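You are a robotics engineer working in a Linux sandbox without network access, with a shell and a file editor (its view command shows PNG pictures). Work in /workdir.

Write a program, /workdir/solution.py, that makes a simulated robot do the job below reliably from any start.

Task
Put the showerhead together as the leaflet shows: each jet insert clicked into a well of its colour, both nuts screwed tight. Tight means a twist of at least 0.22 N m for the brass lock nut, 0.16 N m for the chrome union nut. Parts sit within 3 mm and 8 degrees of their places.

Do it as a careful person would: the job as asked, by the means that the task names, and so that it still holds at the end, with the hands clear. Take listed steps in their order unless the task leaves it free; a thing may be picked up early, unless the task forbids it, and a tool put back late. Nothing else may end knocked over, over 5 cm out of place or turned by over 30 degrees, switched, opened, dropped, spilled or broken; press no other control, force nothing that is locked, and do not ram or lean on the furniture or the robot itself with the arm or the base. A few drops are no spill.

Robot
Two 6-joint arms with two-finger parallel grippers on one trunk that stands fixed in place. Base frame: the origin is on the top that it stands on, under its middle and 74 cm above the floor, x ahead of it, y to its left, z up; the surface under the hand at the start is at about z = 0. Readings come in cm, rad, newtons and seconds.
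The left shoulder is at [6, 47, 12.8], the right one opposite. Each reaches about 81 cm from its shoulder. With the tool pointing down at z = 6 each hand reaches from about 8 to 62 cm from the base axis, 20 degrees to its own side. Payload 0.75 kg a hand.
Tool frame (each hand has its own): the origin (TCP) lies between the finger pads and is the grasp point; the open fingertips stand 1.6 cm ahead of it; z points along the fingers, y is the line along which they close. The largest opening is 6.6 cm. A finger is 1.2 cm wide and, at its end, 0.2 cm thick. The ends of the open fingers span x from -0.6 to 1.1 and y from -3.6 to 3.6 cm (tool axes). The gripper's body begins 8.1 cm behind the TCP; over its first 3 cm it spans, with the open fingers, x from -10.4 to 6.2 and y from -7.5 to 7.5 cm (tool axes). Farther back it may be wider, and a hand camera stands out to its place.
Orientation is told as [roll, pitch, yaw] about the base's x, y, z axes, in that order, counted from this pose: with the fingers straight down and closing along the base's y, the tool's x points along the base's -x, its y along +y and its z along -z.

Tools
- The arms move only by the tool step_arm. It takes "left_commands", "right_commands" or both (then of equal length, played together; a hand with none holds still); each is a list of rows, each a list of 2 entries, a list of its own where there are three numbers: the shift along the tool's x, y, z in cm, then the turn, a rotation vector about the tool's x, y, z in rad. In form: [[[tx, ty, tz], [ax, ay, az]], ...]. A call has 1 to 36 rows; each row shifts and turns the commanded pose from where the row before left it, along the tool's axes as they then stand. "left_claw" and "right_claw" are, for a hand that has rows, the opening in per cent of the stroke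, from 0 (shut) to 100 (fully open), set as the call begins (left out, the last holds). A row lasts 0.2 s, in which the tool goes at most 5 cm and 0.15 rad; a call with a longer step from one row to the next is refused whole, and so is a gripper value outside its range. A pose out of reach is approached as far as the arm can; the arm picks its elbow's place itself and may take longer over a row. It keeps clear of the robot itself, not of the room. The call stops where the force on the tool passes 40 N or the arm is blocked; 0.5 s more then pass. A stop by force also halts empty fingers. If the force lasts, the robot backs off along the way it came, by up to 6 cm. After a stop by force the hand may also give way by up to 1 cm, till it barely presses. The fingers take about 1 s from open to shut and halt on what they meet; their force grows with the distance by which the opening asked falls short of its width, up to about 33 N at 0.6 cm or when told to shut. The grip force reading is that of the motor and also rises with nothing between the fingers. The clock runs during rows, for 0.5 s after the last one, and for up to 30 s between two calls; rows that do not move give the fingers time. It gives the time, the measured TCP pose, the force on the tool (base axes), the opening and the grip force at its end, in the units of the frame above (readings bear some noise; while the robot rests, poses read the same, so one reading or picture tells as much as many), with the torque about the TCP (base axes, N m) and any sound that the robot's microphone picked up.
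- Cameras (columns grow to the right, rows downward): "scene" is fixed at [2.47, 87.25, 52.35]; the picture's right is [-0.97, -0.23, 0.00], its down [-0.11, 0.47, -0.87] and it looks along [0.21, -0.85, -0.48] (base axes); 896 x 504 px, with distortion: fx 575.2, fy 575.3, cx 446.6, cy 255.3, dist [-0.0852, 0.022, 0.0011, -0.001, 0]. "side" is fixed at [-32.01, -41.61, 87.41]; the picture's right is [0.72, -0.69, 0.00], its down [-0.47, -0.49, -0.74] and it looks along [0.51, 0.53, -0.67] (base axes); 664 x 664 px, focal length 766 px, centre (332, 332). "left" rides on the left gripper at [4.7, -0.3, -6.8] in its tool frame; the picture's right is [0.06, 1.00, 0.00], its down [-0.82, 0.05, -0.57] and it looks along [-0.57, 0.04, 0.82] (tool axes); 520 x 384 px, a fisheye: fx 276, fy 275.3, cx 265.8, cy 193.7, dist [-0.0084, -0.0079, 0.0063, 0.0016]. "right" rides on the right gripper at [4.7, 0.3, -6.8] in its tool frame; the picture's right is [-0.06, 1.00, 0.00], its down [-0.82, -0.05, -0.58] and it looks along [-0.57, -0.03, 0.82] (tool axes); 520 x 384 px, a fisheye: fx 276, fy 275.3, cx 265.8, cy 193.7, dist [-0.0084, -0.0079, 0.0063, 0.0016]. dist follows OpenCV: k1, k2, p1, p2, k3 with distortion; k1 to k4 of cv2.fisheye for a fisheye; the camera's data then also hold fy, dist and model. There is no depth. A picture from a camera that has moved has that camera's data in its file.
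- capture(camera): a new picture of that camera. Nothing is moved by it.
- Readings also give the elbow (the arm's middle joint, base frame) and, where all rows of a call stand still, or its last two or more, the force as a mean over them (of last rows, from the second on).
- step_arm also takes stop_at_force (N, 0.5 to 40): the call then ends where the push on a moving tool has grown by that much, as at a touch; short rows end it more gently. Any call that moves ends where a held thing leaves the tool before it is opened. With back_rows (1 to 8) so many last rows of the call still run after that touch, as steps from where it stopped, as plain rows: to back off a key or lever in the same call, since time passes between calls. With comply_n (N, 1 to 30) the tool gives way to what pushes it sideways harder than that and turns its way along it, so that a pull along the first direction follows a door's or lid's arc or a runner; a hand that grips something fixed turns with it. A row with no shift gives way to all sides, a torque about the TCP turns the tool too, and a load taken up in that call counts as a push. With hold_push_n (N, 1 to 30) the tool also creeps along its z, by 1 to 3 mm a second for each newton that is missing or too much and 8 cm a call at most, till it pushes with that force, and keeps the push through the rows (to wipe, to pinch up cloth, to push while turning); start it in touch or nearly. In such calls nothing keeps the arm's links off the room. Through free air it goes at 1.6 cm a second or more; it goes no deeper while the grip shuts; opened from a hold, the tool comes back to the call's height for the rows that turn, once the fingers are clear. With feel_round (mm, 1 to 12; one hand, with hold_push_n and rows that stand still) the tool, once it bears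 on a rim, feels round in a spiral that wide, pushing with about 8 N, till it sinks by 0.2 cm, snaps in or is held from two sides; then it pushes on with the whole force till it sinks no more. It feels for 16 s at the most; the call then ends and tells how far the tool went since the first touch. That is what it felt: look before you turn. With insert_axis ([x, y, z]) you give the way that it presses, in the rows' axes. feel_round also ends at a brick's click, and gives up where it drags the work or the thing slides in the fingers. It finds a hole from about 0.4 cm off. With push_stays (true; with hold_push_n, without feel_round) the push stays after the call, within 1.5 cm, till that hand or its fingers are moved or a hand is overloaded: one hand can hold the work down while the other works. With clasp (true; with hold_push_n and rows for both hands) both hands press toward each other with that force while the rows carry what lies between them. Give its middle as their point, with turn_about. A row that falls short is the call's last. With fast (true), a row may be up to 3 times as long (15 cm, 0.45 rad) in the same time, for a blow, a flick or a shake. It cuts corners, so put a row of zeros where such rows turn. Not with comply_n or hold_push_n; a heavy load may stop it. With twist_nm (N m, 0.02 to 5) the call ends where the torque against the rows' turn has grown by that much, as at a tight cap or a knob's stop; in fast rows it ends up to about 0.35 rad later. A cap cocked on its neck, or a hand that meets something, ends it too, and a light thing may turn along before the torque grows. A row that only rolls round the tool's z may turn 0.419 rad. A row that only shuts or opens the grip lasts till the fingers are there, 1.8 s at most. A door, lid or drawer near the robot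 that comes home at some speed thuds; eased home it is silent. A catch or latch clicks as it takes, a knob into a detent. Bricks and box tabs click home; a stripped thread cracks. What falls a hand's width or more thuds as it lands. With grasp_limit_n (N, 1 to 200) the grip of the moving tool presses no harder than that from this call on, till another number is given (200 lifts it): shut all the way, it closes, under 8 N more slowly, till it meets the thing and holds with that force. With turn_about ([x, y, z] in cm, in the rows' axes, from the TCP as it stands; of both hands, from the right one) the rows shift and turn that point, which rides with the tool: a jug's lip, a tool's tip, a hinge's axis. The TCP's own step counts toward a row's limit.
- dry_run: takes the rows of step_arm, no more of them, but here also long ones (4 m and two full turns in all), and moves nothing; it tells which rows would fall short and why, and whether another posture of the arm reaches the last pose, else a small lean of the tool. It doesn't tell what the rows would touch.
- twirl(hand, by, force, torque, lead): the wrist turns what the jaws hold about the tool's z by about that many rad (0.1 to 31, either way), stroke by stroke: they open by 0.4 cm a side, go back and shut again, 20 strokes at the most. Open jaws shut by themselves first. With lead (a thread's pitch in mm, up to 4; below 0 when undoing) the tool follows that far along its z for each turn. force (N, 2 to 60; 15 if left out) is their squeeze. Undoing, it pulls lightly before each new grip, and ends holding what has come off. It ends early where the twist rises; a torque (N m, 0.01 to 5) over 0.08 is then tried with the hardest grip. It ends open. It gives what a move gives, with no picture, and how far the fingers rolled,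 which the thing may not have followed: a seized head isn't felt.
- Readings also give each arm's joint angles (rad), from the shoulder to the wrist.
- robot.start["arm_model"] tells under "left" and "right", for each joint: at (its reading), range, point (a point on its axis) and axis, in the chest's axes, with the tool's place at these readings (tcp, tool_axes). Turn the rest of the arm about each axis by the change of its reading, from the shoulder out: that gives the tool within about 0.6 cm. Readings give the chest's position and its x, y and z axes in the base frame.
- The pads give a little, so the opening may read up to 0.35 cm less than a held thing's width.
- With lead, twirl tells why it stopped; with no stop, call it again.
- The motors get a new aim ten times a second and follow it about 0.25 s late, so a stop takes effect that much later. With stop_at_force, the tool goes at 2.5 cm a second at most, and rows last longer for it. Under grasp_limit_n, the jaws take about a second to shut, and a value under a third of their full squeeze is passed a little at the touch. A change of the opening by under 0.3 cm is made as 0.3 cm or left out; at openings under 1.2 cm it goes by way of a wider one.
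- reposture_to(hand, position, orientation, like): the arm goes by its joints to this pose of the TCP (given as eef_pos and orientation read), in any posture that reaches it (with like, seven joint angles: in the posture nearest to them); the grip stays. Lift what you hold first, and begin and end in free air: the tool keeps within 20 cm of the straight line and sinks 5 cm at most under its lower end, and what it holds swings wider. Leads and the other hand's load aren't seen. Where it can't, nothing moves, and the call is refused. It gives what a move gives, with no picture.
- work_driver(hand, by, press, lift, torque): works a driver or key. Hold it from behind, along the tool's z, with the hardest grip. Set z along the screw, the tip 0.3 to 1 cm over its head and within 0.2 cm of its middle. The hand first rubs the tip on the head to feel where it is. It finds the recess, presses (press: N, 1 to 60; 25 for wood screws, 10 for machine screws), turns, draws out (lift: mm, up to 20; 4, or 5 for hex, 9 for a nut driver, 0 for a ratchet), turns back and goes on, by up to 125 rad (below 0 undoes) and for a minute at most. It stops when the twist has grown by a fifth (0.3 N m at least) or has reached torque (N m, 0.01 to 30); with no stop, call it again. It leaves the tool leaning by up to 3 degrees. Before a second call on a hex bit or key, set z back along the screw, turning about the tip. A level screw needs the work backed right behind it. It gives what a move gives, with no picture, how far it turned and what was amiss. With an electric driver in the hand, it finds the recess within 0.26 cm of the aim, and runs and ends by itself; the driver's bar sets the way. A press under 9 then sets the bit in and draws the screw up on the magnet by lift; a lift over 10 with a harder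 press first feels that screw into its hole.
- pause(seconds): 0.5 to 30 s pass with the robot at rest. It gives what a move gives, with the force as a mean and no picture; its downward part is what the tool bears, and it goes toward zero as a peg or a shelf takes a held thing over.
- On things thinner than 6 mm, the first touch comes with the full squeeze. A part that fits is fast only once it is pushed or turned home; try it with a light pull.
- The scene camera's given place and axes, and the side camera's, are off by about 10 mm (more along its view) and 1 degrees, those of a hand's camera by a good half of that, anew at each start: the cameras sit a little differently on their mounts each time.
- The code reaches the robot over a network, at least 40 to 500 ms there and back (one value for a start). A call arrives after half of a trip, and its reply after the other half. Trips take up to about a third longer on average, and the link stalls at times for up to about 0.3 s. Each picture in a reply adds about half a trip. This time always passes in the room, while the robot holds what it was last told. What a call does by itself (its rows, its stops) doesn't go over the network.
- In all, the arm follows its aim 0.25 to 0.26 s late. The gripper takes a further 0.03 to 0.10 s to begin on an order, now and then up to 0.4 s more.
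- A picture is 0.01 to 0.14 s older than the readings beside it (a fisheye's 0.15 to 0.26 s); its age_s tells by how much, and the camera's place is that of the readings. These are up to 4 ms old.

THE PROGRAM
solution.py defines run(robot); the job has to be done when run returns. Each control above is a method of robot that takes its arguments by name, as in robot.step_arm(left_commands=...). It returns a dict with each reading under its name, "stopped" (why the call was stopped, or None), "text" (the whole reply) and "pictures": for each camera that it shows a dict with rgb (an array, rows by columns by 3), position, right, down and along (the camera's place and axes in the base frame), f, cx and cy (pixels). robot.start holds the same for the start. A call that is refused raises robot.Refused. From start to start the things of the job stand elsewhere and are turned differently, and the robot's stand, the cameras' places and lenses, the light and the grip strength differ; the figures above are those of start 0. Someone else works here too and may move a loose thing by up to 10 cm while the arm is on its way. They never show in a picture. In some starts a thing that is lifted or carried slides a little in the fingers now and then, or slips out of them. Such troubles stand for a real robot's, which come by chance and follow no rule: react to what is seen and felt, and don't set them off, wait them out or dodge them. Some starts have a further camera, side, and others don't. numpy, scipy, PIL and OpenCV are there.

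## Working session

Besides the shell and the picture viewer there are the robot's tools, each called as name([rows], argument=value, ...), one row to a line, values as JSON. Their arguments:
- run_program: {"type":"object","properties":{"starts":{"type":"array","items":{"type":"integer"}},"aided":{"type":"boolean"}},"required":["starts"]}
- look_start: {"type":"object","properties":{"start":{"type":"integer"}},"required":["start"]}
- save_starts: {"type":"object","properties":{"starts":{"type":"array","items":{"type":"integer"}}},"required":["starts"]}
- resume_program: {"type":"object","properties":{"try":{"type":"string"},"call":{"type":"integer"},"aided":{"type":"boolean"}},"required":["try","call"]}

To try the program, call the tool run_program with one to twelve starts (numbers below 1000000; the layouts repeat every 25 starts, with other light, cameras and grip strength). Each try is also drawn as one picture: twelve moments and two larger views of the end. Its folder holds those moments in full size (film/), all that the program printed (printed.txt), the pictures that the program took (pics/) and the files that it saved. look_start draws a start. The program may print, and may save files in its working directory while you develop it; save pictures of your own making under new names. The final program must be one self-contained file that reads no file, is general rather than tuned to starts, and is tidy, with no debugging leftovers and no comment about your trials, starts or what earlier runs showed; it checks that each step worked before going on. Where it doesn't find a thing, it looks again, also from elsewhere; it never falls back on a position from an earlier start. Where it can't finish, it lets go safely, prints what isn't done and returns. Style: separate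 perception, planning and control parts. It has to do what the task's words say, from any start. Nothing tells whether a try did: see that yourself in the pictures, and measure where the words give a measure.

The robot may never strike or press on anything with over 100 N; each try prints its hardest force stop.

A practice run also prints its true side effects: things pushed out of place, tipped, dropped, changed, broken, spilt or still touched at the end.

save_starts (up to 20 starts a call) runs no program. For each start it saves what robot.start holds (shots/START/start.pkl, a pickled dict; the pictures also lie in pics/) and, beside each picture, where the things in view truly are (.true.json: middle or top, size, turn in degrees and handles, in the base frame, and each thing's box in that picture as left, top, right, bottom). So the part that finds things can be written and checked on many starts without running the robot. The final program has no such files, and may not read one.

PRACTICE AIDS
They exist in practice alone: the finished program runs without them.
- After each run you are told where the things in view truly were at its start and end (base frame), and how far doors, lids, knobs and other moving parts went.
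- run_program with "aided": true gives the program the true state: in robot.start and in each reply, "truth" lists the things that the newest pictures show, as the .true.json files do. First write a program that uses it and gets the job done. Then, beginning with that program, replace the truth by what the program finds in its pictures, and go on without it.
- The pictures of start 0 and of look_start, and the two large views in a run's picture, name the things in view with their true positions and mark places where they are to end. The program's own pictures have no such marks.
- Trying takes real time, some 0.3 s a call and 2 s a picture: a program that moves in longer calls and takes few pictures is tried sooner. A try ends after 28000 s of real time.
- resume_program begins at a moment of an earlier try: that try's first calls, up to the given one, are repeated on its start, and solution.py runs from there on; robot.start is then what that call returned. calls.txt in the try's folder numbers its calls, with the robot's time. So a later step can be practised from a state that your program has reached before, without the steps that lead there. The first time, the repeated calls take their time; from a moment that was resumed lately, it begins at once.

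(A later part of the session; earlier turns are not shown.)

```bash
cd /workdir && cat src/50_space.py src/55_grasps.py
```

```text
# =============================================================================
# Planning: free space, routes and viewpoints
# =============================================================================

def box_points(xs, ys, zs):
    """Points on the faces of a box."""
    grid = np.stack(np.meshgrid(*(np.linspace(*span, int(np.ptp(span) / 1.6) + 2) for span in (xs, ys, zs))), -1)
    grid = grid.reshape(-1, 3)
    return grid[((grid == grid.min(0)) | (grid == grid.max(0))).any(1)]


HAND_BODY = np.vstack([box_points(*box) for box in HAND_BOXES])


@functools.lru_cache(maxsize=32)
def hand_points(opening):
    """Points on the fingers and on the hand's body, in the tool's frame."""
    points = [HAND_BODY]
    for cuts in finger_corners(opening):
        cuts = np.concatenate([cuts, (cuts[:, :2] + cuts[:, 2:]) / 2], axis=1)
        for low, high in zip(cuts, cuts[1:]):
            points.append(np.linspace(low, high, int((low[0, 2] - high[0, 2]) / 0.6) + 1, endpoint=False).reshape(-1, 3))
    return np.vstack(points)


class Space:
    """What a hand has to keep clear of. Things count as pillars on the table: x, y, radius and top."""

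    def __init__(self, world, without=None):
        self.kit = world.kit
        self.pillars = world.pillars([part for part in world.loose if part is not without])

    def gap(self, points):
        """The least distance from these points to anything but the ground."""
        middle = points.mean(0)
        near = np.hypot(*(self.pillars[:, :2] - middle[:2]).T) < self.pillars[:, 2] + 20.0
        x, y, radius, top = self.pillars[near & (self.pillars[:, 3] > points[:, 2].min() - 3.0)].T
        low = points[points[:, 2] < top.max(initial=0.0) + 3.0]
        gap = np.maximum(np.hypot(low[:, :1] - x, low[:, 1:2] - y) - radius, low[:, 2:] - top).min(initial=3.0)
        if self.kit is None:
            return gap
        ahead, aside, height = apply(inverse(self.kit.pose), points).T
        to_leaflet = (LEAFLET_FOOT + LEAFLET_LEAN * height - ahead).min()
        to_unknown = np.maximum(WORK_AREA[1, 1] - np.abs(aside), height - CLUTTER_HEIGHT).min()
        return min(gap, to_leaflet, max(to_unknown, 0.25))

    def headroom(self, points):
        """The least height of these points over the ground."""
        return (points[:, 2] - (0.0 if self.kit is None else self.kit.ground(points, 0.2))).min()


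def within_reach(model, pose):
    """Joint readings for the pose, moved towards the shoulder as far as it takes to reach it; or None."""
    inward = heading(bearing(model.shoulder - pose[:3, 3]))
    return first(model.readings_for(shifted(pose, distance * inward)) for distance in range(25))


def raised(model, joints, height):
    """Joint readings that lead from these up to a height: straight up as far as the arm can, then inwards."""
    pose = model.tool(joints)
    rises = np.arange(height - pose[2, 3], 0.3, -0.7)
    ladder = [joints, first(model.readings_for(shifted(pose, rise * UP), joints) for rise in rises)]
    if len(rises) and model.readings_for(shifted(pose, rises[0] * UP), joints) is None:
        ladder.append(within_reach(model, shifted(pose, rises[0] * UP)))
    return [rung for rung in ladder if rung is not None]


def sweep(model, start, goal):
    """Joint readings after start up to goal, along a way that swings round the shoulder and turns as the joints would."""
    a, b = (model.tool(joints)[:3, 3] - model.shoulder for joints in (start, goal))
    count = int(max(np.linalg.norm(b - a) / 2.0, np.abs(goal - start).max() / 0.15)) + 1
    way = []
    for share in np.arange(1, count) / count:
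        joints = start + share * (goal - start)
        radius = (1 - share) * np.hypot(*a[:2]) + share * np.hypot(*b[:2])
        direction = heading((1 - share) * bearing(a) + share * bearing(b))
        position = model.shoulder + radius * direction + UP * (a[2] + share * (b[2] - a[2]))
        way.append(first([model.readings_for(frame(position, model.tool(joints)[:3, :3]), joints), joints]))
    return way + [goal]


def route(model, space, start, goal, points):
    """A clear way between two postures, if need be by way of the middle of the arm's field; or None."""
    way = direct_route(model, space, start, goal, points)
    if way is None:
        middle = np.array([27.0, 0.35 * model.shoulder[1], 18.0])
        between = within_reach(model, frame(middle, tool_axes(bearing(middle - model.shoulder))))
        legs = [direct_route(model, space, *leg, points) for leg in ((start, between), (between, goal))]
        way = None if None in legs else legs[0] + legs[1]
    return way


def direct_route(model, space, start, goal, points):
    """The lowest clear way between two postures for these points of hand and load, as joint readings; or None."""
    best, best_gap = None, 0.1
    level = max(model.tool(start)[2, 3], model.tool(goal)[2, 3])
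    for rise in (0.0, 1.5, 3.0, 5.0, 7.0, 10.0, 14.0):
        out, back = raised(model, start, level + rise), raised(model, goal, level + rise)[::-1]
        across = out[min(1, len(out) - 1):] + back[:max(1, len(back) - 1)]
        gap = np.inf
        for leg in zip(across, across[1:]):
            for joints in sweep(model, *leg):
                placed = apply(model.tool(joints), points)
                gap = min(gap, space.gap(placed), space.headroom(placed))
        if gap > best_gap + 0.1:
            best, best_gap = out[1:] + back, gap
        if best_gap > 1.4:
            break
    return best


def viewpoint(model, target, distance, turn=0.0, pitch=10.0, roll=0.0):
    """Joint readings at which the camera shows the target clear of the fingers; or None. The angles are in degrees."""
    axes = tool_axes(bearing(target - model.shoulder) + np.radians(turn), np.radians(pitch), np.radians(roll))
    sight = model.given_seat[:3, 3] + distance * np.array([-0.34, 0.0, 0.94])
    return within_reach(model, frame(target - axes @ sight, axes))


def parking_place(model):
    """Straight ahead of the shoulder and high up, out of the other arm's way."""
    return within_reach(model, frame(model.shoulder * [1, 1, 0] + [24.0, 0.0, 21.0], tool_axes(0.0)))


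def next_look(world, arms, at_work):
    """The arm and the spot to look at next: much ground near the board that is seen little, and not far to go."""
    points = apply(world.kit.pose, Chart.GRID[::4, ::4])
    need = 0.15 ** world.looks[::4, ::4] * np.where(world.kit.off_board(points) < 9.0, 1.0, 0.2)
    need = cv2.blur(need, (21, 21), borderType=cv2.BORDER_CONSTANT)
    choices = []
    for spot, gain in zip(points[7:-4:6, 7:-7:6].reshape(-1, 3), need[7:-4:6, 7:-7:6].ravel()):
        for arm in arms:
            if 17.0 < flat_distance(spot, arm.model.shoulder) < 50.0:
                way = flat_distance(spot, arm.pose[:3, 3]) + (0.0 if arm in at_work else 150.0)
                choices.append((gain / (60.0 + way), arm, spot))
    return max(choices, key=lambda choice: choice[0])[1:]
# =============================================================================
# Planning: how to take a part, and where to put it down for a better hold
# =============================================================================

# Width between the fingers; height of the fingertips over the foot in a hold from above, and of the pads in a
# slanted one (None where there is none); the most that the fingers may squeeze, in N.
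Grip = namedtuple("Grip", "width tips side force")
GRIPS = {**{shape: Grip(2.4, 0.95, 1.05, 200) for shape in INSERTS.values()},
         DISC: Grip(3.4, 0.85, None, 200), SHELL: Grip(4.05, 3.85, None, 200), WASHER: Grip(3.3, -0.05, 0.27, 200),
         LOCK_NUT: Grip(3.75, 0.55, 0.7, 200), STRAINER: Grip(1.3, 0.62, 0.1, 15), SWIVEL: Grip(1.6, 2.6, 1.3, 200),
         UNION_NUT: Grip(3.75, 1.2, 1.7, 200)}
MOST_TILT = np.radians(46)
# The least cost of a grasp that serves only to move a part elsewhere.
ROUGH = 11.0
SLANTS = np.radians([0, 20, 35, 46, 54, 62, 70, 80, 90, 105, 120, 135, 150])

# A hold is the part's pose in the tool's frame.
Load = namedtuple("Load", "shape hold")
Grasp = namedtuple("Grasp", "cost model tool hold opening hover")
Placing = namedtuple("Placing", "cost tool rest")


def hold_for(shape, slant):
    """The hold in which the part leans by slant, in the plane of the fingers, when these point straight down."""
    grip, axes = GRIPS[shape], FINGERS_DOWN @ rotation([0.0, slant, 0.0])
    if abs(slant) < 0.01:
        return frame([0.25, 0.0, FINGERTIP[2] + grip.tips], axes)
    return frame(FINGERTIP - 0.45 * UP - grip.side * axes[:, 2], axes)


def slant_of(hold):
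    return float(np.arctan2(-hold[0, 2], -hold[2, 2]))


def upright(hold):
    return angle_between(hold[:3, 2], -UP) < 12.0 and not askew(hold)


def askew(hold):
    """Whether the part's axis lies off the plane between the fingers."""
    return abs(hold[1, 2]) > 0.12


def tool_for(hold, pose, near):
    """The tool pose that has a part in this hold at this pose, turned as nearly like near as can be."""
    axes = turn_onto(near @ hold[:3, 2], pose[:3, 2]) @ near
    return frame(pose[:3, 3] - axes @ hold[:3, 3], axes)


def fits_between(load, opening):
    """Whether fingers that have shut to this opening can have the load between them."""
    width, shape = GRIPS[load.shape].width, load.shape
    if askew(load.hold):
        return min(width, shape.height) - 0.4 < opening < np.hypot(2 * shape.radius, shape.height) + 0.3
    return width - 0.6 < opening < max(width, min(2 * shape.radius, shape.height + 1.0)) + 0.5


def mounting_yaw(model, stack, shape):
    """An insert is held with the fingers passing on both sides of the stem, any other part with the wrist untwisted."""
    target = stack.target(shape, 0.0)[:3, 3]
    outward, radial = bearing(target - model.shoulder), target - stack.pose[:3, 3]
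    return outward + (0.0 if np.linalg.norm(radial) < 1.0 else wrapped(2 * (bearing(radial) - outward)) / 2)


def descent(seat):
    """The heights by which a part is lowered onto its place: close together where it may meet something."""
    between = np.arange(seat.entry - 1.0, seat.rest + 0.5, -0.7)
    return sorted({seat.entry - 0.05, seat.entry - 0.3, *between, *(seat.rest + np.array([0.1, -0.1, -0.3]))}, reverse=True)


def lowered(tool, load, level):
    """The tool pose at the height where its load meets a level, or else its fingertips nearly do."""
    tips = apply(tool, hand_points(round(2 * load.shape.radius, 1)))[:, 2].min()
    return shifted(tool, (level - min(load.shape.lowest(tool @ load.hold), tips - 0.25)) * UP)


def backed_off(tool, distance):
    return shifted(tool, -distance * tool[:3, 2])


def wrapped(angle):
    return (angle + np.pi) % (2 * np.pi) - np.pi


def strain(model, space, tools, opening):
    """What speaks against an open hand passing through these poses; infinity where it cannot.

    That is a tight gap, a twisted wrist, and the nearness of the arm's base, of which the robot keeps well clear.
    """
    postures = [model.readings_for(tools[0])]
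    postures.append(None if postures[0] is None else model.readings_for(tools[-1], postures[0]))
    if postures[1] is None or space.headroom(apply(tools[0], hand_points(opening))) < 0.12:
        return np.inf
    hands = [apply(tool, hand_points(opening)) for tool in tools]
    gap = min(space.headroom(apply(tools[0], HAND_BODY)), *map(space.gap, hands))
    x, y, z = (np.vstack(hands) - model.shoulder * [1, 1, 0]).T
    crowding = max(0.0, 11.8 - (np.hypot(x, y) + 0.6 * np.maximum(0.0, z - 9.0)).min())
    return np.inf if gap < 0.2 else 8 * max(0.0, 1 - gap) ** 2 + 0.1 * abs(postures[0][5]) + 2.0 * crowding


def cheapest(choices, work_out):
    """The cheapest result of work_out(*choice), where each choice begins with a bound under its result's cost."""
    best = None
    for choice in sorted(choices, key=lambda choice: choice[0]):
        if best is not None and choice[0] > 0.93 * best.cost - 0.05:
            break
        result = work_out(*choice)
        if result is not None and result.cost < (np.inf if best is None else best.cost):
            best = result
    return best


class Planner:
    """Plans the handling of one part. The builder, who mounts the parts, has to get it in a hold from above."""

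    def __init__(self, world, builder, part, failed=()):
        self.space, self.builder, self.shape, self.failed = Space(world, part), builder, part.shape, failed
        self.spots = self.free_spots(part.pose[:3, 3])
        self.placing_costs = {}

    def free_spots(self, near):
        """Level spots with room round them that the builder reaches, and the cost of each."""
        kit, radius = self.space.kit, self.shape.radius
        local = np.stack(np.meshgrid(*(np.arange(*span, 1.0) for span in WORK_AREA), [0.0]), -1).reshape(-1, 3)
        spots = apply(kit.pose, local)
        spots[:, 2] = kit.ground(spots)
        x, y, size, _ = self.space.pillars.T
        room = (np.hypot(spots[:, :1] - x, spots[:, 1:2] - y) - size).min(1) - radius
        room = np.minimum(room, np.minimum(local[:, :2] - WORK_AREA[:, 0], WORK_AREA[:, 1] - local[:, :2]).min(1) - radius)
        edge, reach = kit.off_board(spots), np.hypot(*(spots - self.builder.shoulder)[:, :2].T)
        level = (edge > radius + 1.5) | (edge < -2.8)
        costs = (0.02 * np.linalg.norm(spots - near, axis=1) + 0.15 * np.maximum(0, reach - 48)
                 + 0.25 * np.maximum(0, 5.0 - room) + 0.2 * np.maximum(0, 19 - np.hypot(*spots[:, :2].T)))
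        good = level & (room > 1.0) & (reach > 24) & (reach < 55)
        return spots[good], costs[good]

    def best_grasp(self, models, pose):
        """The best way for one of the arms to take the part at this pose; or None."""
        grasp = self.grasp(models, pose)
        if GRIPS[self.shape].side is None or (grasp is not None and grasp.cost < ROUGH):
            return grasp
        return min(filter(None, [grasp, self.rough_grasp(models, pose)]), key=lambda grasp: grasp.cost, default=None)

    def priced(self, cost, model, tool, hold, opening):
        """A grasp, with the cost of getting there. Tool poses near those that have failed are shunned."""
        hover = FINGERTIP[2] + 1.3 - min(0.6, apply(hold, self.shape.surface)[:, 2].min())
        cost += strain(model, self.space, [backed_off(tool, hover * k / 2) for k in range(3)], opening)
        cost += sum(2.0 for other in self.failed if np.linalg.norm(difference(tool, other) / ([3.0] * 3 + [0.6] * 3)) < 1)
        return Grasp(cost, model, tool, hold, opening, hover)

    def rough_grasp(self, models, pose):
        """A way to get hold of the part anyhow, so as to put it down where there is more room; or None."""
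        middle, surface = self.shape.middle(pose), apply(pose, self.shape.surface)
        choices = [(ROUGH + 1.2 * (pitch ** 2 + 4 * roll ** 2) / MOST_TILT ** 2 + 1.5 * abs(pose[:3, 2] @ heading(yaw + np.pi / 2)),
                    model, tool_axes(yaw, pitch, roll))
                   for model in models if flat_distance(middle, model.shoulder) < WRIST_REACH
                   for yaw in np.radians(np.arange(0, 360, 20)) for pitch in np.radians([0, 20, -20, 40, -40])
                   for roll in np.radians([0, 12, -12])]

        def work_out(cost, model, axes):
            opening = min(round(2 * np.abs((surface - middle) @ axes[:, 1]).max() + 1.3, 1), FULL_OPENING)
            tool = frame(middle - axes @ (FINGERTIP - 0.45 * UP), axes)
            rise = max(0.0, 0.2 - self.space.headroom(apply(tool, hand_points(opening))))
            tool = shifted(tool, rise * UP)
            return self.priced(cost + 3 * rise, model, tool, inverse(tool) @ pose, opening) if rise < 0.6 else None

        return cheapest(choices, work_out)

    def grasp(self, models, pose, may_lay=True):
        """The best grasp that leads on to a hold from above by the builder; or None."""
        axis, choices = pose[:3, 2], []
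        slants = [0.0] if GRIPS[self.shape].side is None else np.r_[SLANTS, -SLANTS[1:]]
        for model in models:
            outward = bearing(pose[:3, 3] - model.shoulder)
            if flat_distance(pose[:3, 3], model.shoulder) > WRIST_REACH + 2.0:
                continue
            for yaw in (bearing(axis) if tilt_of(pose) > 4 else outward) + np.radians(np.arange(0, 360, 15)):
                lean, sideways = np.arctan2(axis @ heading(yaw), axis[2]), np.arcsin(0.9999 * axis @ heading(yaw + np.pi / 2))
                for slant in slants:
                    tilt = np.hypot(wrapped(lean - slant), sideways)
                    if tilt < MOST_TILT and (slant == 0 or (abs(slant) > 0.2 and abs(sideways) < 0.1)):
                        cost = (1.2 * (tilt / MOST_TILT) ** 2 + sideways ** 2
                                + (3.0 if slant else 0.0 if model is self.builder else 2.0))
                        choices.append((cost + 0.1 * abs(wrapped(yaw - outward)), cost, model, yaw, lean, slant))

        def work_out(_, cost, model, yaw, lean, slant):
            if self.placing_costs.get((model, slant, may_lay)) == np.inf:
                return None
            opening = (GRIPS[self.shape].width if slant == 0 else 2 * self.shape.radius) + 1.6
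            for shallower in (0.0, 0.1, 0.2, 0.35):
                hold = shifted(hold_for(self.shape, slant), shallower * UP)
                tool = tool_for(hold, pose, tool_axes(yaw, lean - slant))
                if self.space.headroom(apply(tool, hand_points(opening))) > 0.15:
                    break
            grasp = self.priced(cost + shallower, model, tool, hold, opening)
            if grasp.cost < np.inf and (slant != 0 or model is not self.builder):
                return grasp._replace(cost=grasp.cost + self.placing_cost(model, slant, may_lay))
            return grasp

        return cheapest(choices, work_out)

    def placing_cost(self, model, slant, may_lay):
        if (model, slant, may_lay) not in self.placing_costs:
            placing = self.placing(model, hold_for(self.shape, slant), may_lay)
            self.placing_costs[model, slant, may_lay] = np.inf if placing is None else placing.cost
        return self.placing_costs[model, slant, may_lay]

    def placing(self, model, hold, may_lay=True):
        """The best way to let go of the held part so that it stands, or else lies ready to be stood up; or None.

        A part that is let go leaning by well under its tipping angle falls onto its foot.
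        """
        if askew(hold):
            return None
        slant = slant_of(hold)
        tipping = np.arctan2(self.shape.foot_radius, self.shape.height / 2)
        placing = self.placing_at_rest(model, hold, 0.0, 0.58 * tipping)
        lying = [np.copysign(np.radians(tilt), slant) for tilt in self.shape.tilts if 60 < tilt < 150]
        if placing is None and may_lay and lying:
            return self.placing_at_rest(model, hold, lying[0], np.radians(15))
        return placing

    def any_placing(self, model, hold):
        """A way to let go of the held part with the fingers straight down, however it comes to rest; or None."""
        return self.placing_at_rest(model, hold, slant_of(hold), 1.0, for_good=True)

    def placing_at_rest(self, model, hold, rest, give, for_good=False):
        turn, (spots, costs) = rest - slant_of(hold), self.spots
        misses = {np.clip(0.8 * turn, -share * give, share * give) * (abs(turn) > 0.15) for share in (0.5, 1.0)}
        within = np.hypot(*(spots - model.shoulder)[:, :2].T) < 55
        choices = []
        for index in spread_out(spots[within], costs[within], 10):
            spot, cost = spots[within][index], costs[within][index] + (3.0 if rest else 0.0)
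            for yaw in np.radians(np.arange(-150, 151, 30)):
                choices += [(cost + 1.2 * ((turn - miss) / MOST_TILT) ** 2 + 0.5 * (miss / give) ** 2 + 0.1 * abs(yaw),
                             spot, bearing(spot - model.shoulder) + yaw, turn - miss)
                            for miss in misses if abs(turn - miss) < MOST_TILT]

        def work_out(cost, spot, yaw, pitch):
            tool = frame(axes=tool_axes(yaw, pitch))
            tool = shifted(tool, spot - self.shape.middle(tool @ hold) * [1, 1, 0])
            tool = lowered(tool, Load(self.shape, hold), spot[2])
            at_rest = frame(axes=rotation(UP * yaw) @ rotation([0.0, rest, 0.0]))
            at_rest = shifted(at_rest, spot - self.shape.middle(at_rest) * [1, 1, 0] - self.shape.lowest(at_rest) * UP)
            opening = FULL_OPENING if askew(hold) else min(2 * self.shape.radius, GRIPS[self.shape].width + 0.8) + 1.6
            cost += strain(model, self.space, [tool, shifted(tool, 3.0 * UP)], opening)
            if cost < np.inf and rest and not for_good:
                across = abs(np.sin(yaw - bearing(spot - self.builder.shoulder))) > 0.8
                onward = self.grasp([self.builder], at_rest, may_lay=False) if across else None
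                cost += np.inf if onward is None else max(0.0, onward.cost - 5.0)
            return Placing(cost, tool, tool @ hold if for_good else at_rest)

        return cheapest(choices, work_out)


def spread_out(spots, costs, count):
    """The indices of the cheapest spots that lie well apart."""
    chosen = []
    for index in np.argsort(costs):
        if len(chosen) < count and all(flat_distance(spots[index], spots[other]) > 4.0 for other in chosen):
            chosen.append(index)
    return chosen
```

```bash
cd /workdir && cat src/60_arm.py src/70_handling.py
```

```text
# =============================================================================
# Control: one arm
# =============================================================================

STILL = [[0.0, 0.0, 0.0], [0.0, 0.0, 0.0]]
# Paces, as shares of the full one.
CREEP, SLOW = 0.07, 0.4


class Arm:
    """Moves a tool to true poses, making up for the joints' friction.

    Friction acts like play: a joint only follows once its command leads by a few mrad. The arm
    keeps track of how much of that play is taken up, and leads the command accordingly.
    """

    PLAY = np.array([0.003, 0.011, 0.0075, 0.003, 0.0033, 0.002])
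    STIFFNESS = np.array([100.0, 530.0, 170.0, 40.0, 90.0, 30.0])
    MOST_LEAD = 0.12
    ROW_SHIFT, ROW_TURN, ROWS = 3.6, 0.115, 36

    def __init__(self, robot, side):
        self.robot, self.side = robot, side
        self.model = ArmModel(robot.start, side)
        self.bias, self.load, self.snaps, self.offsets = np.zeros(6), None, 0, []
        self.read(robot.start)
        self.aim = self.joints.copy()

    def read(self, reply):
        self.snaps += "snap" in reply["text"]
        axes = Rotation.from_euler("xyz", reply[self.side + "_orientation"]).as_matrix() @ FINGERS_DOWN
        joints = np.array(reply[self.side + "_joint angles"])[self.model.used]
        self.reported = frame(reply[self.side + "_eef_pos"], axes)
        exact = self.model.joints_at(nudged(self.reported, np.median(self.offsets or [np.zeros(6)], axis=0)), joints)
        self.joints = joints if exact is None else exact
        self.opening = reply[self.side + "_gripper_width"]
        self.force = np.array(reply.get(self.side + "_mean force", reply[self.side + "_contact_force"]))
        self.twist = -axes[:, 2] @ reply[self.side + "_torque"]

    @property
    def pose(self):
        return self.model.tool(self.joints)

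    def look(self):
        """A view from the hand. Its readings lie a little off those of the moves, which are made to agree with it."""
        view = View(self.robot.capture(camera=self.side)["pictures"][self.side], self.model, self.joints, self.opening)
        self.offsets.append(difference(self.model.chain(view.readings)[0], self.reported))
        self.joints = view.readings
        return view

    def step(self, rows, opening=None, **options):
        if opening is not None:
            options[self.side + "_claw"] = float(np.clip(100 * opening / FULL_OPENING, 0, 100))
        try:
            reply = self.robot.step_arm(**{self.side + "_commands": rows}, **options)
        except self.robot.Refused as refusal:
            raise Trouble(f"a move of the {self.side} arm was refused: {refusal}") from refusal
        self.read(reply)
        return reply

    def shut(self, force):
        self.step([STILL] * 7, 0.0, grasp_limit_n=force)

    def open(self, opening):
        self.relax()
        self.step([STILL] * 4, opening)
        self.load = None

    def rows_through(self, aims):
        """Rows that take the command through these joint aims."""
        rows, previous = [], self.model.chain(self.aim)[0]
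        for aim in aims:
            pose = self.model.chain(aim)[0]
            move = inverse(previous) @ pose
            shift, turn = move[:3, 3], rotation_vector(move[:3, :3])
            parts = int(max(np.linalg.norm(shift) / 4.9, np.linalg.norm(turn) / 0.148)) + 1
            for k in range(parts):
                rows.append([(rotation(-turn * k / parts) @ shift / parts).tolist(), (turn / parts).tolist()])
            previous = pose
        return rows

    def command(self, aims, opening=None, rest=0, **options):
        """Takes the command through joint aims; tells whether the arm went along to the end."""
        rows = self.rows_through(aims) + [STILL] * rest
        for part in np.array_split(np.arange(len(rows)), -(-len(rows) // self.ROWS)):
            reply = self.step([rows[i] for i in part], opening, **options)
            if reply["stopped"] or "out of reach" in reply["text"]:
                self.start_afresh()
                return False
            opening = None
        self.aim = aims[-1]
        if np.abs(self.aim - self.joints).max() > self.MOST_LEAD:
            self.start_afresh()
            return False
        return True

    def start_afresh(self):
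        """After the robot has set the command by itself, takes it to lie where the tool is."""
        self.aim = self.joints.copy()

    def follow(self, path, opening=None, rest=0, **options):
        """Goes through joint readings, one a row; tells whether it got to the end unstopped."""
        direction, previous, turning_point, aims = np.zeros(6), self.joints, self.joints, [self.aim]
        for joints in path:
            moves = np.abs(joints - previous) > 0.0006
            turning_point = np.where(moves & (np.sign(joints - previous) != direction), previous, turning_point)
            direction = np.where(moves, np.sign(joints - previous), direction)
            previous = np.where(moves, joints, previous)
            aims.append(np.where(direction != 0, joints + self.bias + self.PLAY * direction, self.aim))
        aims[0] = (aims[0] + aims[1]) / 2
        if not self.command(aims, opening, rest, **options):
            return False
        if np.linalg.norm(self.force) < 4.5:
            lead = self.aim - self.joints
            trust = np.clip((self.joints - turning_point) * direction / 0.015, 0.0, 1.0) * np.where(
                np.abs(self.joints - turning_point) < 0.04, 0.5, 1.0)
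            self.bias = np.clip(self.bias + trust * (lead - self.PLAY * direction - self.bias),
                                lead - 1.15 * self.PLAY, lead + 1.15 * self.PLAY)
        return True

    def push(self, force):
        """Leads the command so that the tool's push on what it touches comes nearer to straight down with this force."""
        jacobian = self.model.jacobian(self.joints, apply(self.pose, FINGERTIP))[:3] / 100
        step = jacobian.T @ (self.force - force * UP) / self.STIFFNESS * [0, 1, 1, 0, 1, 0]
        return self.command([self.aim + share * step for share in (0.3, 0.6, 0.85, 1.0)], rest=3)

    def relax(self):
        """Takes back the command's lead, so that the tool no longer presses on anything."""
        slack = np.clip(self.aim, *(self.joints + self.bias + side * self.PLAY for side in (-1, 1)))
        if np.abs(slack - self.aim).max() > 0.002:
            self.command([(self.aim + slack) / 2, slack])

    def path(self, postures, pace):
        """Joint readings, one a row, that sweep through the postures and slow down at each."""
        path, joints = [], self.joints
        for posture in postures:
            if posture is not postures[-1] and np.abs(posture - joints).max() < 0.01:
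                continue
            knots, joints = np.array([joints] + sweep(self.model, joints, posture)), posture
            poses = [self.model.tool(knot) for knot in knots]
            steps = np.array([difference(*pair) for pair in zip(poses[1:], poses)])
            rows = np.maximum(np.linalg.norm(steps[:, :3], axis=1) / self.ROW_SHIFT,
                              np.linalg.norm(steps[:, 3:], axis=1) / self.ROW_TURN) / pace
            lengths = np.r_[0.0, np.cumsum(rows + 1e-6)]
            speeds = np.r_[np.ones(int(lengths[-1]) + 1), 0.4, 0.1]
            marks = np.cumsum(speeds) / speeds.sum() * lengths[-1]
            path += list(np.array([np.interp(marks, lengths, column) for column in knots.T]).T)
        return path

    def travel(self, postures, pace=1.0, **options):
        return self.follow(self.path(postures, pace), **options)

    def move(self, pose, pace=1.0, **options):
        """Goes straight to a tool pose nearby; tells whether it got there unstopped."""
        posture = self.model.readings_for(pose, self.joints, slack=True)
        return posture is not None and self.travel([posture], pace, **options)

    def settle(self, goal, point=FINGERTIP, tolerance=(0.06, 0.15)):
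        """Brings a point of the tool to goal, to within a level and an upright tolerance; gives what is missing."""
        for attempt in range(8):
            here = apply(self.pose, point)
            miss = goal - here
            if attempt == 7 or (np.hypot(*miss[:2]) < tolerance[0] and abs(miss[2]) < tolerance[1]):
                return miss
            outward = heading(bearing(here - self.model.shoulder))
            axes = np.array([cross(UP, outward), UP, outward])
            errors, jacobian = axes @ miss, axes @ self.model.jacobian(self.joints, here)[:3]
            wanted = np.abs(errors) > [0.55 * tolerance[0], 0.8 * tolerance[1], 0.55 * tolerance[0]]
            wanted[2] |= wanted[1]
            joints = np.array([0, 1, 4 if abs(errors[2]) < 0.3 else 2])[wanted]
            step = np.zeros(6)
            step[joints] = np.linalg.solve(jacobian[wanted][:, joints], errors[wanted])
            self.follow([self.joints + share * step for share in (0.4, 0.75, 1.0)])

    def twist_to(self, pose, sway):
        """Goes to a tool pose nearby while the wrist turns to and fro once; tells whether it got there unstopped."""
        posture = self.model.readings_for(pose, self.joints, slack=True)
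        turns = np.interp(np.arange(1, 17), [0, 4, 12, 16], [0.0, sway, -sway, 0.0])
        return posture is not None and self.follow(np.linspace(self.joints, posture, 17)[1:] + np.outer(turns, np.eye(6)[5]), rest=2)

    def lower(self, tool, heights, firmness=4.5, sway=0.0):
        """Goes down by way of these heights over a tool pose, until the tool bears on something; tells whether it does."""
        free = np.clip(self.force[2], 0.0, 3.0)
        for pose in (shifted(tool, height * UP) for height in heights):
            if not (self.twist_to(pose, sway) if sway else self.move(pose, CREEP, rest=2)) or self.force[2] > free + firmness:
                return True
        return False
# =============================================================================
# Control: looking round, and taking and putting down parts
# =============================================================================

# Where to look for the face plate, and from which sides: distance, turn, pitch and roll.
PLATE_SEARCH = ((32.0, 8.0), (32.0, 24.0), (32.0, -8.0), (20.0, 8.0), (44.0, 12.0))
CALIBRATION_VIEWS = {"left": ((19, -70, 0, 0), (19, 70, 10, 0), (19, 0, -25, 0), (19, 0, 10, 22)),
                     "right": ((19, -45, 0, 0), (19, 45, 0, 0), (19, 0, -25, 0), (19, 0, 0, 22))}


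class Handling:
    """Both arms, of which one works while the other is parked. The builder mounts; the helper passes parts to it."""

    def __init__(self, robot):
        self.builder, self.helper = self.arms = Arm(robot, "left"), Arm(robot, "right")
        self.world = World([arm.model.shoulder for arm in self.arms])
        self.at_work = list(self.arms)

    def go(self, arm, posture, opening=None):
        """Takes an arm to a posture by a clear way."""
        for other in self.at_work:
            if other is not arm:
                self.travel(other, parking_place(other.model))
        self.at_work = [arm]
        self.travel(arm, posture, opening)

    def travel(self, arm, posture, opening=None):
        points = hand_points(round(max(arm.opening, opening or 0.0), 1))
        if arm.load is not None:
            points = np.vstack([points, apply(arm.load.hold, arm.load.shape.surface)])
        way = None if posture is None else route(arm.model, Space(self.world), arm.joints, posture, points)
        if way is None:
            raise Blocked(f"the {arm.side} arm has no clear way")
        arrived = arm.travel(way, 1.0 if arm.load is None else 0.7, opening=opening, rest=1)
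        self.check_grip(arm)
        if not arrived:
            raise Blocked(f"the {arm.side} arm was stopped on its way")

    def finish(self):
        """Puts down what is still held, and takes the hands clear."""
        for arm in self.arms:
            with contextlib.suppress(Trouble):
                if arm.load is not None:
                    self.put_down(arm)
            with contextlib.suppress(Trouble):
                if arm.load is not None:
                    arm.lower(arm.pose, np.arange(-0.5, -30.0, -0.5))
                    arm.open(min(arm.opening + 1.6, FULL_OPENING))
                    self.lift(arm, 3.5)
            with contextlib.suppress(Trouble):
                if arm in self.at_work:
                    self.travel(arm, parking_place(arm.model))

    def look_at(self, arm, target, sides):
        """A view of the target from the first of these sides where the hand has room."""
        space, points = Space(self.world), hand_points(FULL_OPENING)
        for posture in (viewpoint(arm.model, target, *side) for side in sides):
            if posture is not None and space.gap(apply(arm.model.tool(posture), points)) > 1.2:
                with contextlib.suppress(Blocked):
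                    self.go(arm, posture, None if arm.load else FULL_OPENING)
                    return arm.look()
        raise Blocked(f"the {arm.side} hand has no room to look")

    def calibrate(self):
        """Finds the kit, and with it each arm's errors."""
        calibration = Calibration()
        for arm in self.arms:
            for (x, y), turn in zip(PLATE_SEARCH * 2, itertools.cycle((0, 30, -30))):
                target = np.array([x, y, WELL_TOP]) if self.world.kit is None else self.world.kit.stem(WELL_TOP)
                view = self.look_at(arm, target, [(25, turn, 15)])
                if calibration.add_fingers(view) and calibration.add_kit(view):
                    break
            else:
                raise Trouble(f"the {arm.side} hand's camera does not show the face plate")
            self.world.kit = calibration.kit
            for distance, turn, pitch, roll in CALIBRATION_VIEWS[arm.side]:
                for extra in (0, 15, -15):
                    side = (distance + abs(extra) / 5, turn + extra, pitch, roll)
                    if calibration.add_kit(self.look_at(arm, calibration.kit.stem(WELL_TOP), [side])):
                        break

    def search(self, shapes, most_looks):
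        """Looks round until none of these shapes is missing."""
        for count in range(most_looks):
            if not set(shapes) & set(self.world.missing()):
                return
            arm, spot = next_look(self.world, self.arms, self.at_work)
            turn = 0 if count < 12 else (35, -35, 0)[count % 3]
            self.world.count_look(spot)
            with contextlib.suppress(Trouble):
                self.world.update(self.look_at(arm, spot, [(26, turn), (26, 0), (28, 60), (28, -60), (28, 130, 0), (28, -130, 0)]))

    def look_closely(self, part):
        """Makes sure of how a part lies or leans, by a near view of its top."""
        middle = part.shape.middle(part.pose)
        arm = self.builder if flat_distance(middle, self.builder.model.shoulder) < 54 else self.helper
        facing = bearing(-part.pose[:3, 2]) - bearing(middle - arm.model.shoulder)
        sides = [(distance, np.degrees(wrapped(facing + aside)), -10) for distance in (15, 17.5)
                 for aside in (0.0, 0.6, -0.6, np.pi, 1.2, -1.2)]
        seen = self.world.inspect(self.look_at(arm, middle, sides + [(24, 0)]), part)
        if seen is not None:
            self.world.replace(seen, seen._replace(sure=True))

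    def choose(self, shapes, failed):
        """The part of one of these shapes that is easiest to take, and how to take it."""
        for _ in range(6):
            self.search(shapes, 40)
            parts = [part for shape in shapes for part in self.world.found(shape)[:self.world.left_to_mount(shape)]]
            doubtful = [part for part in parts if tilt_of(part.pose) > 3.0 and not part.sure]
            if not doubtful:
                break
            for part in doubtful:
                self.look_closely(part)
        plans, models = [], [arm.model for arm in self.arms]
        for part in sorted(parts, key=lambda part: tilt_of(part.pose)):
            grasp = Planner(self.world, self.builder.model, part, failed).best_grasp(models, part.pose)
            plans += [] if grasp is None else [(part, grasp)]
            if grasp is not None and grasp.cost < 0.3:
                break
        if not plans:
            for part in parts:
                self.look_closely(part)
            raise Trouble("it cannot be taken where it lies" if parts else "it is not to be found")
        return min(plans, key=lambda plan: plan[1].cost)

    def fetch(self, shapes):
        """Gets a part of one of these shapes into the builder's hand, in a hold from above."""
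        failed = []
        for _ in range(14):
            for arm in self.arms:
                if arm.load is not None and (arm is self.helper or not upright(arm.load.hold)):
                    self.put_down(arm)
            if self.builder.load is not None:
                return
            part, grasp = self.choose(shapes, failed)
            try:
                self.take(self.builder if grasp.model is self.builder.model else self.helper, part, grasp)
            except Trouble as trouble:
                print(f"{part.shape.name}: {trouble}")
                failed.append(grasp.tool)
        raise Trouble("it could not be taken")

    def take(self, arm, part, grasp):
        """Takes a part up, by a near look at where it is."""
        shape = part.shape
        self.go(arm, arm.model.readings_for(backed_off(grasp.tool, grasp.hover)), grasp.opening)
        view = arm.look()
        seen = self.world.inspect(view, part)
        self.world.update(view)
        if seen is None or moved(part, seen):
            raise Trouble("it is not where it was")
        tool = tool_for(grasp.hold, seen.pose, grasp.tool[:3, :3])
        if not self.close_in(arm, tool):
            arm.move(backed_off(tool, grasp.hover), SLOW)
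            raise Trouble("the fingers do not get round it")
        if shape is WASHER and seen.level < self.world.kit.place[2] + BOARD_TOP + 0.3:
            arm.lower(tool, (-0.1, -0.2, -0.3, -0.4), 3.0)
            arm.relax()
        hold = inverse(arm.pose) @ seen.pose
        arm.shut(GRIPS[shape].force)
        if not fits_between(Load(shape, hold), arm.opening):
            arm.open(grasp.opening)
            arm.move(backed_off(tool, grasp.hover), SLOW)
            raise Trouble("the fingers missed it")
        self.world.clear(seen)
        arm.load = Load(shape, shifted(hold, [0.0, -shape.middle(hold)[1], 0.0]))
        self.lift(arm, 3.5)
        self.check_hold(arm)

    @staticmethod
    def close_in(arm, tool):
        """Brings the open fingers round a part, along their length; tells whether they got there freely."""
        for distance, pace in ((0.7, SLOW), (0.3, CREEP), (0.0, CREEP)):
            if not arm.move(backed_off(tool, distance), pace) or -arm.force @ tool[:3, 2] > 10.0:
                return False
        return np.linalg.norm(arm.settle(apply(tool, FINGERTIP), FINGERTIP, (0.1, 0.15))) < 0.4

    def lift(self, arm, height):
        start = arm.pose
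        arm.move(shifted(start, 0.5 * UP), 2 * CREEP)
        arm.travel(raised(arm.model, arm.joints, start[2, 3] + height)[-1:], SLOW, rest=1)
        self.check_grip(arm)

    def check_grip(self, arm):
        if arm.load is not None and not fits_between(arm.load, arm.opening):
            self.world.look_again(arm.pose[:3, 3] * [1, 1, 0])
            name, arm.load = arm.load.shape.name, None
            raise Trouble(f"the {name} slipped out of the fingers")

    def check_hold(self, arm, least_slip=0.0):
        """Sees how the part now lies in the fingers."""
        self.check_grip(arm)
        hold, share = (None, 0.0) if askew(arm.load.hold) else fit_held(arm.look(), *arm.load)
        if share > 0.3 and np.linalg.norm((hold - arm.load.hold)[:3, 3]) >= least_slip:
            arm.load = arm.load._replace(hold=hold)
        return arm.load.hold

    def put_down(self, arm):
        """Lets go of the held part on a free spot, standing if that can be."""
        shape, hold = arm.load
        planner = Planner(self.world, self.builder.model, Part(shape, arm.pose @ hold))
        placing = planner.placing(arm.model, hold) or planner.any_placing(arm.model, hold)
        if placing is None:
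            raise Trouble(f"there is no room to put down the {shape.name}")
        self.go(arm, arm.model.readings_for(shifted(placing.tool, 1.5 * UP)))
        level, hold = shape.lowest(placing.rest), self.check_hold(arm)
        tool = lowered(placing.tool, arm.load, level)
        arm.move(shifted(tool, 0.7 * UP), SLOW / 2)
        arm.lower(tool, (0.35, 0.1, -0.1, -0.3), 3.5)
        self.check_grip(arm)
        arm.open(min(arm.opening + 1.6, FULL_OPENING))
        self.lift(arm, 3.5)
        part = Part(shape, placing.rest, level)
        self.world.loose.append(part)
        if tilt_of(tool @ hold) > 5.0:
            self.world.inspect(self.look_at(arm, shape.middle(part.pose), [(17, turn) for turn in (0, 60, -60)]), part)
```

```bash
cd /workdir && cat src/75_assembly.py src/80_job.py; cat tracer.py; cat x_cont.py; cat snapio.py
```

```text
# =============================================================================
# Control: mounting the parts
# =============================================================================

# The twist that a nut needs, in N m, and its thread's pitch.
THREADS = {LOCK_NUT: (0.22, 0.14), UNION_NUT: (0.16, 0.16)}
# How far the wrist turns a nut in one stroke, and how far it twists a part to and fro that sticks; in rad.
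STROKE, SWAY = 4.8, 0.4
# Where to try a part in turn, as shifts from where its place is seen to be.
TRIALS = [np.zeros(3)] * 2 + [size * heading(np.radians(turn)) for size, turns in ((0.15, (0, 180, 90, 270)), (0.28, (45, 225, 135, 315)))
                              for turn in turns]


class Assembly(Handling):
    """Builds the showerhead up on its face plate."""

    def __init__(self, robot):
        super().__init__(robot)
        self.stack, self.plate_in_doubt = None, False

    def prepare(self):
        self.calibrate()
        self.stack = Stack(self.world.kit)
        self.search(PARTS_LIST, 24)
        self.stack.measure(self.look_at_stack(WELL_TOP))

    def look_at_stack(self, height, turn=0):
        """Two slanting views of the plate's axis at this height, from both sides of a turn."""
        arm, target = self.builder, apply(self.stack.pose, height * UP)
        nearer = np.sign(wrapped(bearing(-arm.pose[:3, 0]) - bearing(target - arm.model.shoulder))) or 1.0
        return [self.look_at(arm, target, [(distance, turn + side * 50, -10) for distance in (16, 18, 20, 22)])
                for side in (nearer, -nearer)]

    def mount(self):
        """Mounts the part in the builder's hand, and sees that it is home."""
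        arm, shape = self.builder, self.builder.load.shape
        if self.plate_in_doubt:
            self.stack.measure(self.look_at_stack(SEATS[shape].entry + 3.0))
        yaw, self.plate_in_doubt = mounting_yaw(arm.model, self.stack, shape), True
        self.go(arm, arm.model.readings_for(self.tool_over_place(SEATS[shape].entry + 1.3, yaw)))
        self.set_in(yaw)
        if shape in INSERTS.values():
            self.click_in(shape, yaw)
        else:
            arm.open(arm.opening + GRIPS[shape].width / 2.5)
        if shape in THREADS:
            self.screw_on(shape)
        self.lift(arm, 3.5)
        self.confirm(shape)

    def tool_over_place(self, height, yaw, shift=0.0):
        """The tool pose that has the foot of the builder's load at this height over its place."""
        shape, hold = self.builder.load
        return tool_for(hold, shifted(self.stack.target(shape, height), shift), tool_axes(yaw))

    def set_in(self, yaw):
        """Lowers the held part onto its place, until it rests there. Rubber only slides on while it is twisted."""
        arm, shape = self.builder, self.builder.load.shape
        seat, sway = SEATS[shape], 0.0 if shape in INSERTS.values() else SWAY
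        for shift in TRIALS:
            foot = self.check_hold(arm)[:3, 3]
            tool = self.tool_over_place(0.0, yaw, shift)
            for height in (0.8, 0.5, 0.25):
                arm.move(shifted(tool, (seat.entry + height) * UP), CREEP)
            arm.settle(apply(tool, foot) + (seat.entry + 0.25) * UP, foot, (0.08, 0.2))
            arm.lower(tool, descent(seat), sway=sway * (shape is WASHER))
            if self.height_of_load() > seat.rest + 0.22 and shape is not WASHER:
                arm.push(10.0)
                arm.lower(tool, [height for height in descent(seat) if height < self.height_of_load() - 0.2], 8.0, sway)
            self.check_hold(arm, least_slip=0.35)
            if self.height_of_load() < seat.rest + 0.25:
                return
            arm.relax()
            arm.move(self.tool_over_place(seat.entry + 1.3, yaw), SLOW / 2, rest=1)
        raise Trouble("it does not go onto its place")

    def height_of_load(self):
        return apply(inverse(self.stack.pose), (self.builder.pose @ self.builder.load.hold)[:3, 3])[2]

    def click_in(self, shape, yaw):
        """Presses the insert that rests in its well until it clicks: held at first, and then with shut fingertips."""
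        arm, snaps = self.builder, self.builder.snaps
        self.press(snaps, 26.0)
        arm.open(arm.opening + 1.0)
        if arm.snaps > snaps:
            return
        top = self.stack.target(shape, SEATS[shape].rest + shape.height)[:3, 3]
        tool = frame(top - tool_axes(yaw) @ FINGERTIP, tool_axes(yaw))
        arm.move(shifted(tool, 1.0 * UP), SLOW / 2)
        arm.step([STILL] * 5, 0.6)
        arm.move(shifted(tool, 0.4 * UP), CREEP)
        arm.settle(top + 0.4 * UP, FINGERTIP, (0.12, 0.2))
        arm.lower(tool, (0.1, -0.15, -0.4, -0.6))
        self.press(snaps, 31.0)
        arm.relax()

    def press(self, snaps, most):
        """Presses down ever harder, until one more snap is heard or the force has grown to most."""
        arm = self.builder
        for _ in range(7):
            if arm.snaps > snaps or arm.force[2] > most or not arm.push(min(max(arm.force[2], 8.0) + 9.0, most + 5.0)):
                return

    def screw_on(self, shape):
        """Turns the nut that rests on its thread, stroke by stroke, until it is tight."""
        arm, (needed, pitch), seat = self.builder, THREADS[shape], SEATS[shape]
        height, nearly_tight, free = seat.rest, False, []
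        for _ in range(16):
            height = self.grip_nut(shape, height)
            if nearly_tight:
                twist = self.tighten(1.55 * needed, np.median(free))
                nearly_tight = twist > 0.65 * needed
                if twist > 1.25 * needed:
                    arm.open(arm.opening + 1.3)
                    return
            else:
                nearly_tight = not self.turn_nut(pitch, free)
            arm.open(arm.opening + 1.3)
        raise Trouble("it does not get tight")

    def grip_nut(self, shape, height):
        """Grips the nut round the wrist's own axis, with the wrist turned back; gives the nut's height."""
        arm = self.builder
        arm.travel([np.r_[arm.joints[:5], STROKE / 2]], 1.25, rest=1)
        fit = self.stack.sight([arm.look()], shape, height)
        if fit.share > 0.4:
            height = float(np.clip(fit.pose[2, 3] - self.stack.pose[2, 3], SEATS[shape].home, SEATS[shape].rest + 0.3))
        foot = (fit.pose if fit.share > 0.4 else self.stack.target(shape, height))[:3, 3]
        tips = np.r_[foot[:2], self.stack.pose[2, 3] + height + GRIPS[shape].tips]
        axes = turn_onto(arm.pose[:3, 2], -UP) @ arm.pose[:3, :3]
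        arm.move(frame(tips + FINGERTIP[2] * UP, axes), CREEP)
        arm.settle(tips, FINGERTIP * UP, (0.08, 0.12))
        arm.shut(GRIPS[shape].force)
        return height

    def turn_nut(self, pitch, free):
        """One stroke, sinking with the thread; tells whether it ran freely to its end, and notes the twist of that."""
        arm, start = self.builder, self.builder.joints
        end = arm.model.readings_for(shifted(arm.pose, -(0.04 + pitch * STROKE / (2 * np.pi)) * UP), start, slack=True)
        for quarter in np.array_split(np.linspace(start, end - [0, 0, 0, 0, 0, STROKE], 49)[1:], 4):
            if not arm.follow(quarter, twist_nm=0.1):
                free += [0.1] * (not free)
                return False
            free.append(arm.twist)
        return True

    def tighten(self, goal, free):
        """Turns on in small steps until the twist beyond that of a free run reaches goal; gives the most that it did."""
        arm, most = self.builder, 0.0
        for step in range(36):
            arm.command([arm.aim - [0, 0, 0, 0, 0, 0.04]])
            most = max(most, arm.twist - free)
            if most >= goal or (step > 12 and most < 0.4 * goal):
                break
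        return most

    def confirm(self, shape):
        """Sees that the part just mounted is at its place, and where the plate now is."""
        home = SEATS[shape].home
        self.world.mounted.append(Part(shape, self.stack.target(shape, home)))
        for turn, least in ((0, 0.4), (35, 0.4), (-35, 0.3)):
            views = self.look_at_stack(home + shape.height / 2, turn)
            fit = self.stack.sight(views, shape, home)
            if fit.share < least or not self.stack.seats(shape, fit.pose):
                fit = self.stack.sight_astray(views, shape)
            if fit.share > least and self.stack.seats(shape, fit.pose):
                self.stack.add(shape)
                self.plate_in_doubt = not self.stack.measure(views)
                return
            if fit.share > 0.55:
                break
        self.world.mounted.pop()
        if fit.share > least:
            self.world.loose.append(Part(shape, fit.pose, shape.lowest(fit.pose), sure=True))
        raise Trouble("it sits crooked" if fit.share > least else "it is not seen at its place")
# =============================================================================
# The job
# =============================================================================

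def mount_next(assembly):
    """Mounts the part that is next in the leaflet's order, the inserts in any order; tells whether that worked."""
    left = assembly.world.to_mount()
    shapes = [shape for shape in INSERTS.values() if shape in left] or left[:1]
    for _ in range(5):
        try:
            assembly.fetch(shapes)
            assembly.mount()
            return True
        except Trouble as trouble:
            print(f"{' or '.join(shape.name for shape in shapes)}: {trouble}")
    return False


def build(assembly):
    while assembly.world.to_mount() and mount_next(assembly):
        pass


def run(robot):
    assembly = Assembly(robot)
    try:
        assembly.prepare()
        build(assembly)
    except Trouble as trouble:
        print(trouble)
    assembly.finish()
    left = [shape.name for shape in assembly.world.to_mount()]
    print("Not mounted: " + ", ".join(left) if left else "The showerhead is put together.")
"""dev: traces the program's steps into out.txt (also in replays)."""
import sys;sys.path.append('/workdir')
import sol,rec,numpy as np,time,cv2
from sol import *
np.set_printoptions(precision=2,suppress=True,linewidth=200)
R=[None];T=[0];DEPTH=[0];ON=[True];HOOK={}
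def now():
    r=R[0];T[0]=getattr(r,'last',r.start).get('time_s',T[0]);return f"[{r.n} t{T[0]:.0f}]"
def say(*a): print(now(),' '*DEPTH[0],*a)
def truth(shape,mid):
    T=[t for t in (R[0].truth or []) if t['name']==shape.name]
    if not T: return ''
    t=min(T,key=lambda t:np.linalg.norm(np.array(t['centre'])-mid));return f"err{mid-np.array(t['centre'])} T{t['tilt']}"
def show(x):
    if isinstance(x,Part): m=x.shape.middle(x.pose);return f"<{x.shape.name} {m} t{tilt_of(x.pose):.0f} h{np.degrees(bearing(x.pose[:3,2])):.0f} s{x.score:.2f} d{x.distance:.0f} {truth(x.shape,m)}>"
    if isinstance(x,Grasp): return f"<grasp c{x.cost:.1f} {'L' if x.model.shoulder[1]>0 else 'R'} slant{np.degrees(slant_of(x.hold)):.0f} tilt{angle_between(x.tool[:3,2],-UP):.0f} yaw{np.degrees(bearing(-x.tool[:3,0])):.0f}>"
    if isinstance(x,Shape): return x.name
    if isinstance(x,Arm): return x.side
    if isinstance(x,Fit): return f"<fit {x.pose[:3,3]} t{tilt_of(x.pose):.1f} share{x.share:.2f}>"
    if isinstance(x,(list,tuple)): return '('+', '.join(map(show,x[:7]))+')'
    if isinstance(x,np.ndarray) and x.shape==(4,4): return f"P{x[:3,3]}"
    if isinstance(x,View): return 'view'
    if isinstance(x,float): return f'{x:.2f}'
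    return str(x)
def patch(cls,name,before=None,after=None):
    raw=cls.__dict__[name] if isinstance(cls,type) else getattr(cls,name);static=isinstance(raw,staticmethod);f=raw.__func__ if static else raw
    def g(*a,**k):
        if before: say(name,before(*a,**k))
        DEPTH[0]+=bool(before)
        try: r=f(*a,**k)
        except Trouble as e:
            if before or after: say(name,'TROUBLE',e)
            raise
        finally: DEPTH[0]-=bool(before)
        if after:
            t=after(r,*a,**k)
            if t is not None: say(name,'->',t)
        if name in HOOK: HOOK[name](r,*a,**k)
        return r
    setattr(cls,name,staticmethod(g) if static else g)
def state(a):
    foot=f" foot{(a.pose@a.load.hold)[:3,3]}" if a.load else f" tip{apply(a.pose,FINGERTIP)}"
    return f"{foot} F{a.force} o{a.opening}"+(f" snaps{a.snaps}" if a.snaps else '')
def odd(r,a,*x,**k):
    t=[l for l in r['text'].split('\n') if not l.startswith(('left_','right_','chest','time_s','left joints','right joints'))]
    return ' | '.join(t)[:200]+state(a) if t else None
patch(Arm,'step',after=odd)
patch(Arm,"lower",after=lambda r,a,*x,**k:f"{r}{state(a)}")
patch(Arm,'push',after=lambda r,a,f:f"{f}{state(a)}")
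patch(Arm,'shut',after=lambda r,a,f:state(a))
patch(Arm,"settle",after=lambda r,a,*x,**k:f"{r}" if np.abs(r).max()>.12 else None)
patch(Calibration,'add_kit',after=lambda r,c,v:None if r else 'MISSED')
patch(Calibration,'add_fingers',after=lambda r,c,v:None if r else 'MISSED')
CAL=[None];_s=Calibration.solve
def solve(c): _s(c);CAL[0]=c
Calibration.solve=solve
patch(Handling,'calibrate',after=lambda r,h:f"{h.world.kit.place} rms {np.sqrt((CAL[0].misses.reshape(-1,6)**2).mean(1)).round(1)}")
patch(sol,'next_look',after=lambda r,w,*a:f"{show(r)} missing {len(w.missing())}")
patch(Assembly,'prepare',after=lambda r,h:'\n'+'\n'.join('      '+show(p) for p in h.world.loose if p.score<.7 or tilt_of(p.pose)>3)+f" n={len(h.world.loose)} missing {show(h.world.missing())}")
patch(Handling,'take',before=lambda h,a,p,g:show(p)+show(g))
patch(World,'inspect',after=lambda r,*a:show(r))
def held(r,v,sh,h):
    m=sh.middle(v.tool@r[0]);return f"{h[:3,3]} sl{np.degrees(slant_of(h)):.1f} => {r[0][:3,3]} sl{np.degrees(slant_of(r[0])):.1f} share{r[1]:.2f} {truth(sh,m)}"
patch(sol,'fit_held',after=held)
patch(Handling,'put_down',before=lambda h,a:state(a))
patch(Handling,'look_closely',before=lambda h,p:show(p))
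patch(Assembly,'mount',before=lambda h:show(h.builder.load.shape)+' '+show(h.stack.target(h.builder.load.shape,SEATS[h.builder.load.shape].rest)))
patch(Stack,'measure',after=lambda r,s,v:f"{r} {s.pose[:3,3]} yaw{np.degrees(bearing(s.pose[:3,0])):.1f}")
patch(Stack,'sight',after=lambda r,s,v,sh,h:show(r)+' '+truth(sh,sh.middle(r.pose)))
patch(Assembly,'turn_nut',after=lambda r,h,p,f:f"{r} {np.array(f[-4:])}{state(h.builder)} j6 {h.builder.joints[5]:.2f}")
patch(Assembly,'tighten',after=lambda r,h,g,f:f"free {f:.2f} goal {g:.2f} got {r:.2f}{state(h.builder)} j6 {h.builder.joints[5]:.2f}")
def traced(robot):
    open('sol.py','w').write(open(sol.__file__).read());open('tracer.py','w').write(open(__file__).read());R[0]=robot;sol.run(robot)
run=rec.wrap(traced)
def replay(d,stop=None):
    R[0]=rec.Replay('/workdir/runs/'+d,stop)
    try: sol.run(R[0])
    except rec.End as e: print(e)
import sys; sys.path.insert(0,'/workdir'); sys.dont_write_bytecode=True
import tracer,snapio,rec,sol
from tracer import *
def main(robot):
    R[0]=robot;A=snapio.load(robot,'018_start1_369');a=A.builder
    A.plate_in_doubt=False
    for x in A.arms: x.offsets=[];x.step([STILL]*2);x.look()
    a.shut(200);GRIPS[STRAINER]=GRIPS[STRAINER]._replace(force=200)
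    build(A);A.finish()
run=rec.wrap(main)
"""dev: pickles the program's state, with shapes by name and the robot left out."""
import pickle,sol
def shapes(): return {s.name:s for s in sol.PARTS_LIST}
def save(obj,robot,f):
    class P(pickle.Pickler):
        def persistent_id(s,o): return 'robot' if o is robot else o.name if isinstance(o,sol.Shape) else None
    with open(f,'wb') as h: P(h).dump(obj)
def load(robot,name):
    class U(pickle.Unpickler):
        def persistent_load(s,i): return robot if i=='robot' else shapes()[i]
    return U(open(f'/workdir/snaps/{name}.pkl','rb')).load()
```

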